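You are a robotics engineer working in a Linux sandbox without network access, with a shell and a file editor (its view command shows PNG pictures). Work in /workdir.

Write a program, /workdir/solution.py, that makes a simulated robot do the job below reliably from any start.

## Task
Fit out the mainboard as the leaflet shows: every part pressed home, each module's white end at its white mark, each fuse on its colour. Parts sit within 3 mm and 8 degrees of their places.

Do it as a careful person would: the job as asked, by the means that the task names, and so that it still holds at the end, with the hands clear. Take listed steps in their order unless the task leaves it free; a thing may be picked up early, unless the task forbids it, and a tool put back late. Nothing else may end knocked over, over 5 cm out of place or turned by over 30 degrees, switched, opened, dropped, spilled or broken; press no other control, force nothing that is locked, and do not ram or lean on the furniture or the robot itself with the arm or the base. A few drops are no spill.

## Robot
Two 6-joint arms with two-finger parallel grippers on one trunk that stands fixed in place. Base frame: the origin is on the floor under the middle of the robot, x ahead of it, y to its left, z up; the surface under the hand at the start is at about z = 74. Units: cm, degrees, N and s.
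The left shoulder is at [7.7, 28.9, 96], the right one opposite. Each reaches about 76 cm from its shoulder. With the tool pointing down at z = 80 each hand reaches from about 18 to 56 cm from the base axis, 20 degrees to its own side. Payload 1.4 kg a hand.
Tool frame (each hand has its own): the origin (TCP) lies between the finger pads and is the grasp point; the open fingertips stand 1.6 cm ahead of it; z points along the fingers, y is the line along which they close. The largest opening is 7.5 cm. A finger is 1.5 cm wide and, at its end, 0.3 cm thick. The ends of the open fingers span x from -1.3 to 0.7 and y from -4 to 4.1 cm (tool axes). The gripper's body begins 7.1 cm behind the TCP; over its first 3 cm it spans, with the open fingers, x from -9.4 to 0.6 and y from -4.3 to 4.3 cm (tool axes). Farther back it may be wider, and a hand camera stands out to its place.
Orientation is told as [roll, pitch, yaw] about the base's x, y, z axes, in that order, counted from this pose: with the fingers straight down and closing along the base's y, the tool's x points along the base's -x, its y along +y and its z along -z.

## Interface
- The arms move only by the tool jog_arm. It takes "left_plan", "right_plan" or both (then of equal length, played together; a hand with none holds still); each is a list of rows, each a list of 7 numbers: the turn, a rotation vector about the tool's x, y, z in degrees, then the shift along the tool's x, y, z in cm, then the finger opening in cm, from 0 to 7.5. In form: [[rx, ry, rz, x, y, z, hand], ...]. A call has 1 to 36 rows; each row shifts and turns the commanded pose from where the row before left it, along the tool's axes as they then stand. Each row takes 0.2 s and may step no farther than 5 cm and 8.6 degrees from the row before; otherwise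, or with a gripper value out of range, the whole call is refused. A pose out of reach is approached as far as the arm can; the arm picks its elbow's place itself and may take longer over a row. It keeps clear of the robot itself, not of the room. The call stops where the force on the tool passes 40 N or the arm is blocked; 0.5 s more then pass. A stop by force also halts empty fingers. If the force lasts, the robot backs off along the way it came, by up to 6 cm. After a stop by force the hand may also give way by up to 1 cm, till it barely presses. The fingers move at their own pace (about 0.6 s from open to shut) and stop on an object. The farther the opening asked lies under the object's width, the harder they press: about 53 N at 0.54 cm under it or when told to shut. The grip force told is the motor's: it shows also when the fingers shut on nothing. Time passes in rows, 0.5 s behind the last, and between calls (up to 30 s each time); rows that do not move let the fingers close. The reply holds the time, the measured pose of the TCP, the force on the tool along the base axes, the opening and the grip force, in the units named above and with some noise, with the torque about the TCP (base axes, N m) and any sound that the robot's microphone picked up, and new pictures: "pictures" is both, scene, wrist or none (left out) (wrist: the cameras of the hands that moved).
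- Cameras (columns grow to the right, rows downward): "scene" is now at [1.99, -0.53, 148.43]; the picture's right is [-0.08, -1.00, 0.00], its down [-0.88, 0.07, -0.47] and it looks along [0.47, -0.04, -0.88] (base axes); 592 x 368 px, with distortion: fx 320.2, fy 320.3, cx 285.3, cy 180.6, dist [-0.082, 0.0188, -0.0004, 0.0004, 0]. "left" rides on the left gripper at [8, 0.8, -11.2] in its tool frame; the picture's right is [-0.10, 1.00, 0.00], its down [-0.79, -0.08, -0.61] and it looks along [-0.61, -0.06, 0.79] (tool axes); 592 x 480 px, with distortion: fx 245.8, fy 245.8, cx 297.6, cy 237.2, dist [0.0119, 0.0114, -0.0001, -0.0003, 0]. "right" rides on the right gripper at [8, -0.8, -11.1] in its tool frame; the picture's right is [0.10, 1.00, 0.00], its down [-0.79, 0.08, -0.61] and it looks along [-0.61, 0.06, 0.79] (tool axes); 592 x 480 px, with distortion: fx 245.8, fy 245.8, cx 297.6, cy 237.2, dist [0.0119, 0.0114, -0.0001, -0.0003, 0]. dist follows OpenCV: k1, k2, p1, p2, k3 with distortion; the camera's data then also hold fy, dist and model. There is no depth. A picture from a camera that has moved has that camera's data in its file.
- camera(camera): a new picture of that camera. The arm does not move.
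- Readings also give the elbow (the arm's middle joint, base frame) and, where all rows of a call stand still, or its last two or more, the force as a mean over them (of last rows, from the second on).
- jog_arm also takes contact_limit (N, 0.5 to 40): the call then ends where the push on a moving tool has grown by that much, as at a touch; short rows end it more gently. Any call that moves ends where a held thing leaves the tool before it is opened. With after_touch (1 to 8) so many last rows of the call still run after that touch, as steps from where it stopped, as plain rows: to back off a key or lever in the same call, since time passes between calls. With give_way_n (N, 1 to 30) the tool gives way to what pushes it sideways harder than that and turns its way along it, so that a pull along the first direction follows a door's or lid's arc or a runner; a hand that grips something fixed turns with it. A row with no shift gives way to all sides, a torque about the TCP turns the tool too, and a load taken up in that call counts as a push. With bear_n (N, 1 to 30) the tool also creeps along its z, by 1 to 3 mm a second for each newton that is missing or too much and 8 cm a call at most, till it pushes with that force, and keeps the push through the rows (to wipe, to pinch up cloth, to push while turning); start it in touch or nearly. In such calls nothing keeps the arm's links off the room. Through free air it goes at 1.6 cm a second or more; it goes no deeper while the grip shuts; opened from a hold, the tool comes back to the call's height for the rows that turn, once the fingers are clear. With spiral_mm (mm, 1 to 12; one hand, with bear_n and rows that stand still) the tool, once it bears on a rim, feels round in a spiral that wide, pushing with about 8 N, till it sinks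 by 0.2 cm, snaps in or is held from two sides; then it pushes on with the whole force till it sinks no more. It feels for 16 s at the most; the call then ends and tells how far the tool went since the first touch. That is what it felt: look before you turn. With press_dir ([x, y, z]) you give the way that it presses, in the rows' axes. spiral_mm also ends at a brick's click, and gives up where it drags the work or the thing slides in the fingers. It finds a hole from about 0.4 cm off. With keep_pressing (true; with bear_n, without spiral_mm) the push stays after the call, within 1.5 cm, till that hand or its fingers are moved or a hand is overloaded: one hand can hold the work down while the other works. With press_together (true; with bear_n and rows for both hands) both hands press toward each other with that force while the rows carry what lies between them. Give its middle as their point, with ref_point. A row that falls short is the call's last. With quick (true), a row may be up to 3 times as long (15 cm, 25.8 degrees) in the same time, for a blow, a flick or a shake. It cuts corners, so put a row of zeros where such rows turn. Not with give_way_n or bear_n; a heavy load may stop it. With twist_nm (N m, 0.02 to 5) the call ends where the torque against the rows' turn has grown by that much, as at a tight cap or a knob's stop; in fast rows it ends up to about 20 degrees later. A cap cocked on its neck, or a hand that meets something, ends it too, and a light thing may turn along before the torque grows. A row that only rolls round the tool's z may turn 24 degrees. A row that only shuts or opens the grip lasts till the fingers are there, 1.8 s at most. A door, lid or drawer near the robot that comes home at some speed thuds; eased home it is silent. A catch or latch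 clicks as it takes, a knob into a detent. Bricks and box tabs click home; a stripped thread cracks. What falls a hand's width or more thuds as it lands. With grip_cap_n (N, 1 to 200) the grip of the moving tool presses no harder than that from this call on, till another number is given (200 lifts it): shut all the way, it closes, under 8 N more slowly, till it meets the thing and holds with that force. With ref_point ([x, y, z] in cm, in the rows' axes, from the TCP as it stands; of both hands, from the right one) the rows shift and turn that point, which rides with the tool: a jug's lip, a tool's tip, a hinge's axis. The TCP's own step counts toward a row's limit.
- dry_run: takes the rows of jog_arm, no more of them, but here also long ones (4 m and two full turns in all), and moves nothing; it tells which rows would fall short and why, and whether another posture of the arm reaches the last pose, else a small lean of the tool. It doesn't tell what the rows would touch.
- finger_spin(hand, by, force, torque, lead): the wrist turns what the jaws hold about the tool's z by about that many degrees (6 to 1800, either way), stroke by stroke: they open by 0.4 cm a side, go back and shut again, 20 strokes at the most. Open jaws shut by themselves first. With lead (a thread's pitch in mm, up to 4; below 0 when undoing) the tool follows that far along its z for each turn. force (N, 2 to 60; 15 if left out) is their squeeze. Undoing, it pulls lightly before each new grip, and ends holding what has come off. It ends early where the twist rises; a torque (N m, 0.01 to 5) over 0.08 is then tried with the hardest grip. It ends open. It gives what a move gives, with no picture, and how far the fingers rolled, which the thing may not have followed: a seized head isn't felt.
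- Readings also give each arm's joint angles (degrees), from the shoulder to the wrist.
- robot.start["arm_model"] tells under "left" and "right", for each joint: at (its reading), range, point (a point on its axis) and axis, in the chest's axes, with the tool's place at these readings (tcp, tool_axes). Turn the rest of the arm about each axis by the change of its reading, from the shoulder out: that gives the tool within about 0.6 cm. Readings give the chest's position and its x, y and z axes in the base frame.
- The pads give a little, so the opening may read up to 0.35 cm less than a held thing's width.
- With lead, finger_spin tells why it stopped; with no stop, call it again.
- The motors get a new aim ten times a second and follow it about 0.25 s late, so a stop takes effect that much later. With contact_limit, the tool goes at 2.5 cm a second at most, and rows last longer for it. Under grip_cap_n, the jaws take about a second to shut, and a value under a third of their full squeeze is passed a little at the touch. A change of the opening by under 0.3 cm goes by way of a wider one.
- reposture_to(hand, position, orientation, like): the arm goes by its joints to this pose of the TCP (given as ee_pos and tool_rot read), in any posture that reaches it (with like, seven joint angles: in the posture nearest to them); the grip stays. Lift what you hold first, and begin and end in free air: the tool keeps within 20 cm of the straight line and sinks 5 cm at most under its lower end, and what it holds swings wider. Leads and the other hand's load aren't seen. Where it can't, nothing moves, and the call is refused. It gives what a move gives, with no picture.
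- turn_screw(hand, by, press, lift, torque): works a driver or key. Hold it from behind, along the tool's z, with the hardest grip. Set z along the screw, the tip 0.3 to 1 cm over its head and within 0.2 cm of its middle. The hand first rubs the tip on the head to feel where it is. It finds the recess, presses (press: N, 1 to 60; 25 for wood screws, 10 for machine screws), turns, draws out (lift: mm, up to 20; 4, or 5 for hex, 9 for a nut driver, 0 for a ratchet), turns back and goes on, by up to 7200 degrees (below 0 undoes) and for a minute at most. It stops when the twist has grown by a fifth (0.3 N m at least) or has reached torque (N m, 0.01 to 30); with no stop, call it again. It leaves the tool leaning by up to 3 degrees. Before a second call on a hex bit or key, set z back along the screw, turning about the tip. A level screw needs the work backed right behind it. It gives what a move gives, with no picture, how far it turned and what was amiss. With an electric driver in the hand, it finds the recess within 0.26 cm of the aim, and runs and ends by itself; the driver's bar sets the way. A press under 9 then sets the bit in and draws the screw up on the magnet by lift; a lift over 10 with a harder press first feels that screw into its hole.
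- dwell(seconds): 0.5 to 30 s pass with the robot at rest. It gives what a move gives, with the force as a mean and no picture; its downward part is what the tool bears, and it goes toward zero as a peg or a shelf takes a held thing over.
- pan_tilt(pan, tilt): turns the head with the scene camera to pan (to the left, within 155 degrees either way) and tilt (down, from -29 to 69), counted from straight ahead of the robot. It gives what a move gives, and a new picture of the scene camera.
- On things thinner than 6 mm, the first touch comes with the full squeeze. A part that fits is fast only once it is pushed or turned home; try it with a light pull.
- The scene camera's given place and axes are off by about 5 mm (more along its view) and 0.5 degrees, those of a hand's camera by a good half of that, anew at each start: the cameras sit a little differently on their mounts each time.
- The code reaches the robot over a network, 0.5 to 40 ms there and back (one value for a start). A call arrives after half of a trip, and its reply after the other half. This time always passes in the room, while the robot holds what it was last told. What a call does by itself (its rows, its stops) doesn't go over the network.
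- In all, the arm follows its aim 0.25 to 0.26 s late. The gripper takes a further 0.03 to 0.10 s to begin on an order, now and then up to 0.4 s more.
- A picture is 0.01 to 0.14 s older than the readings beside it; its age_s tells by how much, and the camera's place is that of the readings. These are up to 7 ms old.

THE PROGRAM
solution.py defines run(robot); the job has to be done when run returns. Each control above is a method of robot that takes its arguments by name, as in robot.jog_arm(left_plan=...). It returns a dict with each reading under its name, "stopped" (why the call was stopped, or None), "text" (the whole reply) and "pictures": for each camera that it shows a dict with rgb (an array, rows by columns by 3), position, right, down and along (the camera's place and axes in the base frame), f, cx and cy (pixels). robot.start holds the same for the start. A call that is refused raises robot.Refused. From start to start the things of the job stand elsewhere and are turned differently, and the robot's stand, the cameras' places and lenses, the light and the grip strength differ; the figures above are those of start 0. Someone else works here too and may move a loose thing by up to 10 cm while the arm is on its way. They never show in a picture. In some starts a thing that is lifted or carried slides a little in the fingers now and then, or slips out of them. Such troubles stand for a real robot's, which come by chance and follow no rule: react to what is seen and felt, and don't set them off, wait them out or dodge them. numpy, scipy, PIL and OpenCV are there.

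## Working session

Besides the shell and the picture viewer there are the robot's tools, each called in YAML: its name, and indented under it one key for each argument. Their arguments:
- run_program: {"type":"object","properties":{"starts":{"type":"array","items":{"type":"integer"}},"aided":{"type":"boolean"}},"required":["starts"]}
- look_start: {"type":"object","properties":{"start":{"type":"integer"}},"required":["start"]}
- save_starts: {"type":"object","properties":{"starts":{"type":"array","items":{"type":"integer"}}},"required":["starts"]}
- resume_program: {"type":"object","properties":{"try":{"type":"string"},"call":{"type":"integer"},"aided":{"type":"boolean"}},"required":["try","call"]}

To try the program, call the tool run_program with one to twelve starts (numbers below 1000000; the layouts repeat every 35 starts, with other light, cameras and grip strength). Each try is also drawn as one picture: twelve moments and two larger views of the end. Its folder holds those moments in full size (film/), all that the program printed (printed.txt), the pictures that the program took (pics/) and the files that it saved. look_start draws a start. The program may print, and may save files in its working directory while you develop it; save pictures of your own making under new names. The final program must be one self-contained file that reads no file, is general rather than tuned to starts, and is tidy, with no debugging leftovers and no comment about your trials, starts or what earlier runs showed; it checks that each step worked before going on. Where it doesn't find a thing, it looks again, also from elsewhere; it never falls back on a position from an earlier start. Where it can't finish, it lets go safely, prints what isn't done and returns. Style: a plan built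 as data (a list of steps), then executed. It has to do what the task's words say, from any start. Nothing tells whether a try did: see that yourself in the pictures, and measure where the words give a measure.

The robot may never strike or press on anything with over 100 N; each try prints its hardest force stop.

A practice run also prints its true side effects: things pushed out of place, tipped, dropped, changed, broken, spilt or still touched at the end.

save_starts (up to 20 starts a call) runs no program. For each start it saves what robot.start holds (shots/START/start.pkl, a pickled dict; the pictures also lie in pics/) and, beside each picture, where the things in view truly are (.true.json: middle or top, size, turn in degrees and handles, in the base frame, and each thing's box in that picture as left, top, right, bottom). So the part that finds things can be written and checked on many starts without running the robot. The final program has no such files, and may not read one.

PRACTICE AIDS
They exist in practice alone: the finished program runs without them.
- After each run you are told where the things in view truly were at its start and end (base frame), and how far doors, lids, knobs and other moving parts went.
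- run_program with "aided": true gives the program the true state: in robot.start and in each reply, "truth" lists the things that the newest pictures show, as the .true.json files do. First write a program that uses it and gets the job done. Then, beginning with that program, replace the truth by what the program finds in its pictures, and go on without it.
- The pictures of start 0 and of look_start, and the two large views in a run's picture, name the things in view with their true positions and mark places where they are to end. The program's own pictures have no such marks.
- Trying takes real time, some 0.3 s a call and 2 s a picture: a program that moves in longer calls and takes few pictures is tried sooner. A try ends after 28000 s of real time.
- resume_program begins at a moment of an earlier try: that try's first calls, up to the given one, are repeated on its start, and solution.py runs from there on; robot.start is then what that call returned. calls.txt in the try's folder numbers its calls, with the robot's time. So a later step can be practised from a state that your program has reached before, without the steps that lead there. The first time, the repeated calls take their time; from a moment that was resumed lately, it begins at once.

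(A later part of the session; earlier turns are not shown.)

```bash
cd /workdir && cat src/s7_job.py
```

```text
# ------------------------------------------------------------------------------------------ job

@dataclass(frozen=True)
class Step:
    name: str
    kind: Kind
    at: tuple  # the socket's middle on the board

    @property
    def seat(self):
        return frame((*self.at, self.kind.rim - self.kind.depth))


PLAN = [
    Step("screen module", SCREEN, (-4.2, 4.3)),
    Step("processor module", PROCESSOR, (-4.0, 8.5)),
    *[Step(f"driver module {n}", DRIVER, (1.2, y)) for n, y in enumerate(AXES_Y, 1)],
    *[Step(f"relay {n}", RELAY, (x, -0.5)) for n, x in enumerate(RELAY_X, 1)],
    *[Step(f"{colour} fuse", FUSES[colour], (-4.0, y)) for colour, y in FUSE_Y.items()],
    *[Step(f"terminal plug {n}", PLUG, (5.55, y)) for n, y in enumerate(AXES_Y, 1)],
]


def sight_slack(view, point, along, across, angle):
    """A fit's slack that differs along the line of sight, where a picture tells least, and across it."""
    ray = unit(point - view.eye)
    slack = np.diag([across ** 2] * 3 + [angle ** 2] * 3)
    slack[:3, :3] += (along ** 2 - across ** 2) * np.outer(ray, ray)
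    return slack


class Grip:
    """A part in a hand."""

    def __init__(self, arm, kind, axis, pose):
        """`axis` is the part's own axis along which the flat pads hold it square and in their middle, if any."""
        self.arm, self.kind, self.axis, self.held = arm, kind, axis, inverse(arm.tool) @ pose
        way = Y if axis is None else self.held[:3, axis] * np.sign(self.held[1, axis])
        pivot = carry(self.held, kind.grip)
        self.held = frame(pivot * [1, 0, 1], turn(np.degrees(np.cross(way, Y)))) @ frame(-pivot) @ self.held

    @property
    def pose(self):
        return self.arm.tool @ self.held

    def tool_for(self, pose):
        return pose @ inverse(self.held)

    def refit(self, view, others, along, across, angle, start=np.zeros(6)):
        """Fit the part in the hand, letting it slide and pivot between the pads, from a twist in the tool's axes."""
        shape, closing, pivot = self.kind.shape, self.arm.tool[:3, 1], frame(carry(self.held, self.kind.grip))
        tightness = np.linalg.inv(sight_slack(view, carry(self.pose, shape.middle), along, across, angle))
        tightness[:3, :3] += np.outer(closing, closing) / 0.04 ** 2
        tightness[3:, 3:] += (np.eye(3) - np.outer(closing, closing)) / 0.4 ** 2
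        pose = self.arm.tool @ pivot @ nudge(start) @ inverse(pivot) @ self.held
        return fit(shape, pose, [view], others, np.linalg.inv(tightness), (4, 3, 2, 2))

    def feel(self):
        """Make sure that the fingers' opening suits the part."""
        if self.arm.gap < 0.25:
            raise Trouble(f"the {self.kind.name} is not in the hand")
        if self.axis is not None and not -0.5 < self.arm.gap - self.kind.widths[self.axis] < 0.45:
            raise Trouble(f"the {self.kind.name} is not square in the fingers")

    def check(self, view, others, fresh=False):
        """Follow the part if it has moved in the fingers, as it may well have if the grip is `fresh`; tell how well it shows."""
        kind, small = self.kind, self.kind in FUSES.values()
        self.feel()
        if self.axis is None:
            return 0.6
        poses = [self.refit(view, others, *slack).pose for slack in ((0.002, 0.004, 0.1), (0.15 if fresh else 0.05, 0.25, 2))]
        merits = [judge(view, kind, pose, others) + bonus for pose, bonus in zip(poses, (0 if fresh else 0.07, 0))]
        if max(merits) < 0.5:
            ray = unit(carry(self.pose, kind.grip) - view.eye) @ self.arm.tool[:3, :3]
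            for slide, angle in itertools.product((-0.7, -0.35, 0, 0.35, 0.7), (0,) if small else (-14, 0, 14)):
                start = np.r_[slide * unit(np.cross(ray, Y)), Y * angle]
                poses.append(self.refit(view, others, 0.08 if small else 0.2, 0.25, 2 if small else 6, start).pose)
                merits.append(judge(view, kind, poses[-1], others) - (0.18 if angle else 0.12))
        P('  held', np.array(merits[:2]), max(merits), np.argmax(merits), twist_between(self.held, inverse(self.arm.tool) @ poses[np.argmax(merits)]), 'gap', self.arm.gap)  #D
        self.held = inverse(self.arm.tool) @ poses[np.argmax(merits)]
        return max(merits)


class Touch:
    """Where a held part that bears on its socket truly is.

    Pictures of it all err alike, most of all along the line of sight.  The odds of each such error
    are weighed, touch after touch, by where the part can have come to rest: in the socket, on its
    rim or beside it.
    """

    def __init__(self, kind, ray, closing):
        self.kind, self.thin = kind, kind in FUSES.values()
        steps = 0.03 * np.moveaxis(np.mgrid[-24:25, -24:25, -9:10], 0, -1)
        self.errors = steps @ np.array([ray, unit(np.cross(closing, Z)), closing])
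        self.odds = ((1 + (steps / [0.28, 0.16 if self.thin else 0.08, 0.05]) ** 2) ** -2.5).prod(-1)
        self.error, self.entered, self.astray = np.zeros(3), 0.0, 0.0

    def weigh(self, off, pushed):
        """Take in how far from its seat the part appears, after a light touch or after it was `pushed`."""
        def bell(values, spread):
            return np.exp(-0.5 * (values / spread) ** 2)

        def centred(play):
            return expit((play + 0.07 * self.thin - abs(x)) / 0.025) * expit((play - abs(y)) / 0.025)

        x, y, z = np.moveaxis(off[:3] + self.errors, -1, 0)
        rim, ledge = self.kind.depth + 0.03 * (not pushed), 0.35 if self.thin else 2 if self.kind is PLUG else 0.25
        funnel = np.interp(z, [rim - 0.25, rim - 0.05], [0.08, 0.16])
        sunk = 4 * bell(z if pushed else z - rim + 0.2, 0.08) + 0.7 * ((z > 0) & (z < rim - 0.05 - 0.1 * pushed))
        cases = np.array([centred(funnel) * 0.16 / funnel * sunk,
                          (1 - 0.9 * centred(0.12)) * expit((ledge + 0.05 - abs(y)) / 0.03) * 8 * bell(z - rim, 0.05),
                          expit((abs(y) - ledge) / 0.03) * (1.5 * bell(z + 0.05, 0.15) + 0.3 * (z < rim)),
                          np.full_like(z, 0.02)])
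        cases *= gaussian_filter(self.odds, (0.5, 0.5 + self.thin * (1 + 2.5 * pushed + 4 * self.astray), 0.3))
        cases /= cases.sum()
        self.odds, (self.entered, _, self.astray, _) = cases.sum(0), cases.sum((1, 2, 3))
        self.error = self.errors.reshape(-1, 3)[gaussian_filter(self.odds, 1.5).argmax()]
        P('  touch', 'in', self.entered, 'astray', self.astray, 'error', self.error)  #D


class Job(Bench):
    """Moves the parts from the table into their sockets."""

    def __init__(self, robot):
        super().__init__(robot)
        self.grip, self.move = None, None
        self.site = None      # where the hand is at work
        self.upset = False    # whether something has gone wrong there
        self.plugged = False  # whether the next socket may hold its part

    def wanted(self):
        return [kind for kind in KINDS if any(step.kind is kind for step in PLAN[len(self.seated):])]

    def lacks(self, kind):
        """Whether fewer parts of a kind are known to lie about than are still needed."""
        return sum(part.kind is kind for part in self.loose) < sum(step.kind is kind for step in PLAN[len(self.seated):])

    def recognise(self, view, part):
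        """Bring a part's pose up to date from a close view; tell whether it lies much as was thought."""
        kind, before = part.kind, part.levelled
        self.see_rack(view, part.middle)
        others, spot = self.things(part), np.r_[part.middle[:2], foot(*part.thing)]
        found = identify([view], spot, [(kind, shifted(part.pose, -spot))], others, False, 2)
        LAST['prior'] = found and round(found.quality, 2)  #D
        if not found or found.quality < 0.82:
            other = identify([view], np.r_[spot[:2], part.floor], [(kind, pose) for pose in attitudes(kind, part.awry)], others, False, 2)
            if other and other.quality > 0.58:
                found = likelier(found, other) if part.awry else likelier(other, found)
        P('hover', LAST['prior'], found and found.quality, found and twist_between(part.pose, found.pose), LAST['options']); snap(G, view, [(found or part).thing], 'hover'); dump('hover', (kind.name, view, self.busy.tool, self.busy.gap, (found or part).pose, others))  #D
        if not found or found.quality < (0.5 if kind in FUSES.values() else 0.58):
            self.loose.remove(part)
            raise Trouble(f"the {kind.name} is no longer where it was")
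        found = self.settle(found, view) if part.awry else found
        part.pose, part.floor = max(lookalikes(kind, found.pose), key=lambda pose: np.trace(inverse(before) @ pose)), found.floor
        return norm(turn_of(inverse(before) @ part.levelled)) < 9

    def make_sure_of_room(self, view, spot):
        """Raise the alarm if a part has turned up near a spot."""
        ground = self.ground()
        for _, stray, _ in self.strays(view, self.things()):
            if norm(stray - spot) < 5.5 and not ground.close_to(stray):
                self.clutter[cell(stray)] = 2.4
                raise Trouble("something new lies in the way")

    def sight(self, move):
        """Look at a part from just over it; tell whether the hold that was planned still suits it."""
        arm, part = move.arm, move.part
        arm.opening, self.site = min(move.opening + 1.8, WIDEST), part.middle
        self.travel(arm, above(move.tool, 5.5))
        view = arm.look()
        if not self.recognise(view, part):
            return False
        self.make_sure_of_room(view, part.middle)
        part.sightings += 1
        return part.sightings > 2 or np.isfinite(move.style.costs(part, [arm], self.ground(part))[0, move.hold])

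    def track(self, move):
        """Refit a part that the hand is about to take; tell how far the hand is from its hold."""
        part, shape, view = move.part, move.part.kind.shape, move.arm.look()
        self.see_rack(view, part.middle)
        others = self.things(part)
        old, merits = part.pose, []  #D
        if in_sight(view, *part.thing, others) > 0.5:
            poses = [part.pose, Patch(view, around(*part.thing, 0.2), 0.9, others).slide(*part.thing)[1]]
            poses = [fit(shape, pose, [view], others, sight_slack(view, part.middle, 0.3, 0.3, 1.5), (5, 3, 2, 2)).pose for pose in poses]
            merits = [judge(view, part.kind, pose, others) for pose in poses]
            P('  merits', np.array(merits)) if max(merits) < 0.35 else 0; snap(G, view, [part.thing], 'lost') if max(merits) < 0.35 else 0  #D
            if max(merits) < 0.35:
                raise Trouble(f"the {part.kind.name} is not between the fingers")
            height, part.pose = part.middle[2], poses[int(merits[1] > merits[0] + 0.03)]
            part.floor += part.middle[2] - height
        P('look', np.array(merits), twist_between(old, part.pose), 'tips over foot', carry(move.arm.tool, FINGERTIPS)[:, 2].min() - foot(*part.thing), 'F', move.arm.lift, 'off', twist_between(move.tool, move.arm.tool)); snap(G, view, [part.thing], 'look'); dump('look', (part.kind.name, view, move.arm.tool, move.arm.gap, part.pose, others))  #D
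        return twist_between(move.tool, move.arm.tool)

    def landing(self, move):
        """The pose in which the open fingers, rolled to suit, both come down on what is beside a lying part."""
        part, tool, supports = move.part, move.tool, self.supports()
        span, seen_too_high = move.opening - move.style.play, part.floor - supports.level(carry(part.pose, part.kind.grip))
        points = hand_points(round(move.opening, 1), round(span - move.style.play, 1))
        drops = [supports.clearance(carry(tool, points[side * points[:, 1] > 0]) - Z * seen_too_high, 0) for side in (-1, 1)]
        drops = np.minimum(drops, move.style.lift + 0.5)
        roll = np.degrees(np.clip((drops[1] - drops[0]) / span, -0.3, 0.3)) * unit(np.cross(Z, tool[:3, 1]))
        tips = carry(tool, FINGERTIPS.mean(0))
        P('  landing', drops, seen_too_high, roll)  #D
        return frame(tips - Z * drops.mean(), turn(roll)) @ frame(-tips) @ tool

    def straddle(self, move):
        """Lower the open fingers on both sides of a part: till they touch down, if it lies flat."""
        arm, part = move.arm, move.part
        arm.opening = min(move.opening, WIDEST)
        for _ in range(3):
            top = carry(part.pose, part.kind.shape.points)[:, 2].max()
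            arm.move(shifted(move.tool, Z * (top + 0.5 - carry(move.tool, FINGERTIPS)[:, 2].min())), pace=1)
            off = self.track(move)
            arm.rebase()
            if norm(off[:2]) < 0.6 * move.style.play:
                break
        tips = carry(move.tool, FINGERTIPS)[:, 2]
        if tips.min() - move.style.lift < foot(part.kind.shape, part.levelled) + 0.4:
            for attempt in range(4):
                arm.press(shifted(self.landing(move), -Z * 0.2), FINGERTIPS[tips.argmin()], [2, 4], rise=1.5)
                self.track(move)
                if norm(twist_between(self.landing(move), arm.tool)[:2]) < 0.25 or attempt == 3:
                    break
                arm.move(shifted(self.landing(move), Z * 1.5))
                arm.rebase()
            arm.move()
            return
        arm.move(shifted(move.tool, Z * 0.1), pace=0.4)
        for _ in range(3):
            if -0.2 < twist_between(move.tool, arm.tool)[2] < 0.15:
                break
            arm.rebase()
            arm.move(move.tool, pace=0.3)
        if self.track(move)[2] > 0.6:
            raise Trouble(f"the fingers do not get down beside the {part.kind.name}")

    def take(self, move):
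        """Shut the fingers on a part and lift it; put it back unless it, and nothing else, has come along."""
        arm, part, kind = move.arm, move.part, move.part.kind
        self.loose.remove(part)
        grip, opening = Grip(arm, kind, None if move.style.skew else move.axis, part.pose), arm.opening
        arm.set_opening(0)
        down = arm.tool
        try:
            grip.feel()
            arm.rebase()
            arm.move(shifted(arm.tool, Z * 2), above(arm.tool, 3), pace=1)
            view, others = arm.look(), self.things()
            merit = grip.check(view, others, fresh=True)
            snap(G, view, [(kind.shape, grip.pose)], 'held'); dump('held', (kind.name, view, arm.tool, arm.gap, grip.pose, others))  #D
            lying = fit(*part.thing, [view], others, sight_slack(view, part.middle, 0.1, 0.4, 3), (7, 5, 3, 2)).pose
            P('  left behind?', merit, judge(view, kind, lying, others))  #D
            if judge(view, kind, lying, others) > max(0.7, merit + 0.15):
                raise Trouble(f"the {kind.name} has not come along")
            if not self.see_rack(view, part.middle):
                raise Trouble(f"the rack has come along with the {kind.name}")
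        except Trouble:
            if arm.gap > 0.25 and arm.tool[2, 3] > down[2, 3] + 0.5:
                with suppress(Stopped):
                    arm.move(shifted(down, Z * 2), shifted(down, Z * 0.1), pace=0.6)
            arm.set_opening(opening)
            raise
        self.grip = grip

    def let_go(self, play):
        arm, self.grip = self.grip.arm, None
        with suppress(Stopped):
            arm.move()
        arm.set_opening(arm.gap + 2 * play + 0.1)
        arm.rebase()
        arm.move(shifted(arm.tool, Z * 3), pace=0.9)

    def set_down(self, pose, wary=True):
        """Put the held part on the table; a fuse held by its faces is tipped so that it falls flat."""
        grip, arm, kind, self.site = self.grip, self.grip.arm, self.grip.kind, pose[:3, 3]
        if arm.gap < 0.8:
            tipped = [frame(self.site, turn(angle * unit(np.cross(Z, grip.tool_for(pose)[:3, 1])))) @ frame(-self.site) @ pose for angle in (-25, 25)]
            pose = max(tipped, key=lambda option: arm.ease(grip.tool_for(option)))
        pose = shifted(pose, Z * (TABLE - foot(kind.shape, pose)))
        self.travel(arm, grip.tool_for(shifted(pose, Z * 3)), grip)
        if wary:
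            view = arm.look()
            grip.check(view, self.things())
            view.covered |= view.mask([around(kind.shape, grip.pose, 0.8)], 3)
            self.make_sure_of_room(view, pose[:3, 3])
        underside = (*carry(pose, kind.shape.middle)[:2], TABLE)
        arm.press(grip.tool_for(shifted(pose, -Z * 0.3)), carry(grip.held @ inverse(pose), underside), [2, 4], rise=1.5)
        P('set down', arm.lift, twist_between(pose, grip.pose))  #D
        self.loose.insert(0, Part(kind, at_rest(kind, shifted(pose, (grip.pose - pose)[:3, 3])), awry=not upright(pose) or arm.gap < 0.8))
        self.let_go(STYLES[0].play)

    def unload(self):
        """Put the held part down wherever that is easiest."""
        grip, ground = self.grip, self.ground()
        stops = stopovers([np.eye(4), *RESTS[grip.kind]], self.free_spots(ground))
        tools = grip.tool_for(stops)
        costs = awkwardness(tools, [round(grip.arm.gap + 1.2, 1)], [grip.arm], ground)[0] + 20 * ~natural(tools) - stops[:, 2, 2]
        costs += 3 * (TABLE - carry_all(tools, FINGERTIPS)[..., 2].min(1)).clip(0) + 0.03 * norm(tools[:, :3, 3] - grip.arm.tool[:3, 3])
        self.set_down(stops[costs.argmin()], wary=False)

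    def gauge(self, seat, guess):
        """The board as seen from here, how far the held part is from its seat, and the line of sight to it."""
        grip, arm, kind = self.grip, self.grip.arm, self.grip.kind
        view = arm.look()
        seen = self.see_board(view, guess, [(kind.shape, grip.pose)])
        grip.check(view, self.fitted(seen))
        off = twist_between(seat, inverse(seen) @ grip.pose)
        P('gauge', 'off', off, 'F', arm.lift, true_near(carry(grip.pose, kind.shape.middle))); snap(G, view, [(kind.shape, grip.pose), (BOARD, seen)], 'gauge'); dump('gauge', (kind.name, view, arm.tool, arm.gap, grip.pose, self.fitted(seen), seat))  #D
        return seen, off, unit(carry(grip.pose, kind.shape.middle) - view.eye) @ seen[:3, :3]

    def plug_in(self, seat):
        """Line the held part up over its socket, push it in and let go; `seat` is its pose on the board."""
        grip, arm, kind, bias = self.grip, self.grip.arm, self.grip.kind, np.zeros(6)

        def goal(height):
            return grip.tool_for(board @ frame(seat[:3, 3] + bias[:3] + Z * height, turn(bias[3:]) @ seat[:3, :3]))

        self.site = carry(self.board, seat[:3, 3])
        self.travel(arm, grip.tool_for(self.board @ shifted(seat, Z * (kind.depth + 2))), grip)
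        board, _, ray = self.gauge(seat, self.board)
        touch, ground, self.plugged = Touch(kind, ray, arm.tool[:3, 1] @ board[:3, :3]), self.ground(), True
        stir, most = ((0.22, 0.13, 1), 1.1) if touch.thin else ((0.3, 0.25, 1), 1.6)
        for attempt in range(16):
            if arm.ease(goal(0)) < -4 or not ground.room(carry(goal(0.3), np.vstack([HAND.points, HAND.edge_points]))):
                raise Trouble(f"the {kind.name} sits too badly in the fingers")
            home, point = goal(0), grip.held[:3, 3]
            arm.press(shifted(home, Z * (kind.depth - 0.15)), point, np.linspace(0.5, 5, 10), 2.2, stir, most)
            seen, off, _ = self.gauge(seat, board)
            touch.weigh(off, pushed=False)
            beside = touch.astray > 0.5
            if touch.entered > 0.2:
                to_hand = inverse(arm.tool) @ shifted(seen, Z * 0.25)
                arm.push(shifted(home, Z * (kind.depth - 0.3)), point)
                pushed = self.gauge(seat, arm.tool @ to_hand)[1]
                touch.weigh(pushed, pushed=True)
                P('PUSHED', kind.name, 'try', attempt, 'sink', off[2] - pushed[2], 'z', pushed[2])  #D
                if touch.entered > 0.5 and off[2] - pushed[2] > 0.15:
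                    break
            off[:3] += touch.error
            if beside:
                bias[:2] -= off[:2] * [0.15, 0.3] / max(1, abs(off[1]) / 0.45)
            else:
                bias -= off * [1, 1, 0, 0.6, 0.6, 0.6] * max(0.55, 0.85 - 0.1 * attempt)
        else:
            raise Trouble(f"the {kind.name} does not enter its socket")
        with suppress(Stopped):
            arm.press(home, point, [10, 0])
        self.let_go(RELEASE_PLAY)

    def inspect(self, kind, seat):
        """The part at a seat as it appears from two sides, or None."""
        arm, pose, others = self.busy, self.board @ seat, self.fitted(self.board)
        corners, middle = around(kind.shape, pose, 0.8), carry(pose, kind.shape.middle)
        views = [view for view in [arm.look()] if view.merit(middle) > 0.1 and view.sees(around(kind.shape, pose, 0)).mean() > 0.7]
        poses, merits = self.outlooks(arm, corners)
        sights = unit(carry_all(poses, arm.mount[None, :3, 3])[:, 0] - middle)
        while len(views) < 2:
            parallax = norm(np.cross(sights, unit(views[0].eye - middle))).clip(0, 0.65) if views else 0.65
            self.glide(arm, poses[(merits.min(1) * parallax - 0.001 * norm(arm.angles(poses) - arm.angles(arm.tool))).argmax()])
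            views.append(arm.look())
        for view in views:
            view.pose = self.board @ inverse(self.see_board(view, self.board, [(kind.shape, pose)])) @ view.pose
        rough = identify(views, pose[:3, 3], [(kind, shifted(pose, -pose[:3, 3]))], others, True, 1.0)
        poses = [fit(kind.shape, start, views, others, [0.3, 0.3, 0.3, 3, 3, 3], (3, 2, 2)).pose
                 for start in [pose, shifted(pose, Z * 0.3), *([rough.pose] if rough else [])]]
        parts = [Part(kind, pose, np.mean([judge(view, kind, pose, others) for view in views]), True) for pose in poses]
        part = max(parts, key=lambda part: part.quality)
        P('seated?', kind.name, np.array([p.quality for p in parts]), twist_between(self.board @ seat @ frame(kind.shape.middle), part.pose @ frame(kind.shape.middle)), np.array([presence(view, part, others) for view in views]), true_near(part.middle)); [snap(G, view, [part.thing, *others], 'seated') for view in views]; dump('seated', (kind.name, views, self.board, part.pose, others, seat))  #D
        return part if part.quality > 0.35 and min(presence(view, part, others) for view in views) > 0.2 else None

    def press_home(self, part):
        """Push on the top of a plugged part with the shut fingertips."""
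        over = np.r_[part.kind.grip[:2], 5]
        top, options = carry(part.pose, over - Z * part.kind.shape.cast(over, -Z[None])[0]), []
        for yaw, tilt in itertools.product(range(-40, 41, 20), range(-40, 21, 10)):
            tip = FINGERTIPS.mean(0) if tilt == 0 else min(FINGERTIPS, key=lambda tip: pointing(yaw, tilt)[2] @ tip)
            options.append((frame(top, pointing(yaw, tilt)) @ frame(-tip), tip))
        costs = awkwardness(np.array([tool for tool, _ in options]), [0], self.arms, self.ground())
        side, best = np.unravel_index((costs - [[0.3 * (arm is self.busy)] for arm in self.arms]).argmin(), costs.shape)
        if np.isinf(costs[side, best]):
            return
        arm, (tool, tip) = self.arms[side], options[best]
        arm.opening = 0
        self.travel(arm, shifted(tool, Z * 2.5))
        seen = self.see_board(arm.look(), self.board, [part.thing])
        tool = seen @ inverse(self.board) @ shifted(tool, -Z * 0.15)
        for _ in range(5):
            arm.press(tool, tip, [1, 2, 4], rise=2)
            seen = self.see_board(arm.look(), seen, [part.thing])
            off = carry(self.board @ inverse(seen) @ arm.tool, tip) - top
            P('pressing', off)  #D
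            if norm(off[:2]) < 0.25:
                arm.push(tool, tip)
                break
            tool = shifted(tool, off * [-0.7, -0.7, 0])
        arm.move(shifted(tool, Z * 4))

    def make_fast(self, step):
        """Press a step's part until it is home; if it will not go, it counts as loose again."""
        kind, centre = step.kind, frame(step.kind.shape.middle)
        self.site = carry(self.board, step.seat[:3, 3])
        for attempt in range(3):
            part = self.inspect(kind, step.seat) or self.inspect(kind, step.seat)
            if not part:
                self.plugged = False
                raise Trouble(f"the {kind.name} is not in its socket")
            off = twist_between(self.board @ step.seat @ centre, part.pose @ centre)
            if attempt == 2 or off[2] < 0.12 + 0.03 * attempt and norm(off[3:]) < 5.5 or not within(off * [1, 1, 0, 1, 1, 1], 0.3, 14):
                break
            self.press_home(part)
        self.plugged = False
        self.loose = [other for other in self.loose if norm(other.middle - part.middle) > 1.2]
        if within(off, 0.23, 7):
            self.seated.append((kind.shape, step.seat))
        else:
            print(f"{step.name}: it sits wrongly")
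            P('!!!!! sits wrongly', off)  #D
            self.loose.append(part)

    def choose(self, step, penalties):
        """The best next move for a step, or None; a part that lies on the board goes first."""
        moves = []
        for part in self.loose:
            if part.kind is step.kind:
                ground = self.ground(part)
                moves.append(plan_move(part, self.board @ step.seat, self.arms, ground, self.free_spots(ground), penalties))
        return min(filter(None, moves), default=None,
                   key=lambda move: move.cost + 100 * max(0, 0.7 - move.part.quality) - 50 * self.on_board(move.part))

    def advance(self, step, penalties):
        """Bring a part that suits a step one move nearer to its socket, or else look for one."""
        self.move = move = self.choose(step, penalties)
        if not move:
            places = [part.middle for part in self.loose if part.kind is step.kind]
            self.survey(*((places[0], 6, self.wanted()) if places else (self.board[:3, 3], 50, [step.kind])))
            self.plugged = not any(part.kind is step.kind for part in self.loose)
            return
        T = move.tool; P('=====', step.name, move.arm.side, 'axis', move.axis, 'tilt', np.degrees(np.arctan2(T[2, 0], -T[2, 2])), move.part.middle, move.part.quality, tuple(vars(move.style).values()), 'cost', move.cost, 'stop', None if move.stop is None else move.stop[:2, 3])  #D
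        if not self.sight(move):
            return
        self.straddle(move)
        self.take(move)
        if move.stop is None:
            self.plug_in(inverse(self.board) @ move.seat)
        else:
            self.set_down(move.stop @ inverse(move.style.aim(move.part)) @ move.part.pose)

    def recover(self, step):
        """Free the working hand, and look anew at the place where things went wrong."""
        arm = self.busy
        if carry(arm.tool, FINGERTIPS)[:, 2].min() < TABLE + 5.5:
            with suppress(Stopped):
                arm.move(shifted(arm.tool, Z * 3), above(arm.tool, 4), pace=1)
        if self.grip and arm.gap > 0.3:
            self.plugged = False
            self.unload()
        elif self.grip:
            self.grip, self.site = None, self.grip.pose[:3, 3]
        if not self.plugged:
            self.survey(self.site, 12, self.wanted())
            if self.lacks(step.kind):
                self.survey(self.board[:3, 3], 50, [step.kind])
        self.upset = False

    def do(self, step):
        """Work on a step until its part is seen to be home."""
        penalties, done = np.zeros((len(self.arms), len(HOLDS[step.kind].tools))), len(self.seated)
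        for _ in range(40):
            dump('state', ({k: v for k, v in vars(self).items() if k in ('board', 'rack', 'extent', 'inland', 'clutter', 'site', 'upset', 'plugged')}, len(self.seated), [(p.kind.name, p.pose, p.quality, p.awry, p.floor) for p in self.loose], [(a.errors, a.mount, a.given_mount, a.opening) for a in self.arms], self.busy and self.busy.side, self.grip and (self.grip.kind.name, self.grip.axis, self.grip.held), penalties))  #D
            try:
                if self.upset:
                    self.recover(step)
                elif self.plugged:
                    self.make_fast(step)
                else:
                    self.advance(step, penalties)
            except Trouble as trouble:
                print(f"{step.name}: {trouble}")
                P('!!!!!', step.name, trouble)  #D
                if self.move and not self.upset:
                    penalties[self.arms.index(self.move.arm)] += 2.5 * HOLDS[step.kind].like(self.move.hold)
                self.upset = True
            if len(self.seated) > done:
                return
        raise Trouble(f"giving up on the {step.name}")

    def withdraw(self):
        """Put down whatever is still held and take both hands clear of the work."""
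        with suppress(Trouble):
            if self.grip:
                self.unload()
        with suppress(Trouble):
            if self.busy:
                self.park(self.busy)


def run(robot):
    robot = Rec(robot)  #D
    job = Job(robot)
    try:
        views = job.set_up()
        job.survey(job.board[:3, 3], 36, KINDS, False, views)
        for step in PLAN:
            job.do(step)
    except (Trouble, robot.Refused) as trouble:
        print(trouble)
    job.withdraw()
    missing = [step.name for step in PLAN[len(job.seated):]]
    print("Not done: " + ", ".join(missing) if missing else "The mainboard is fitted out.")
```

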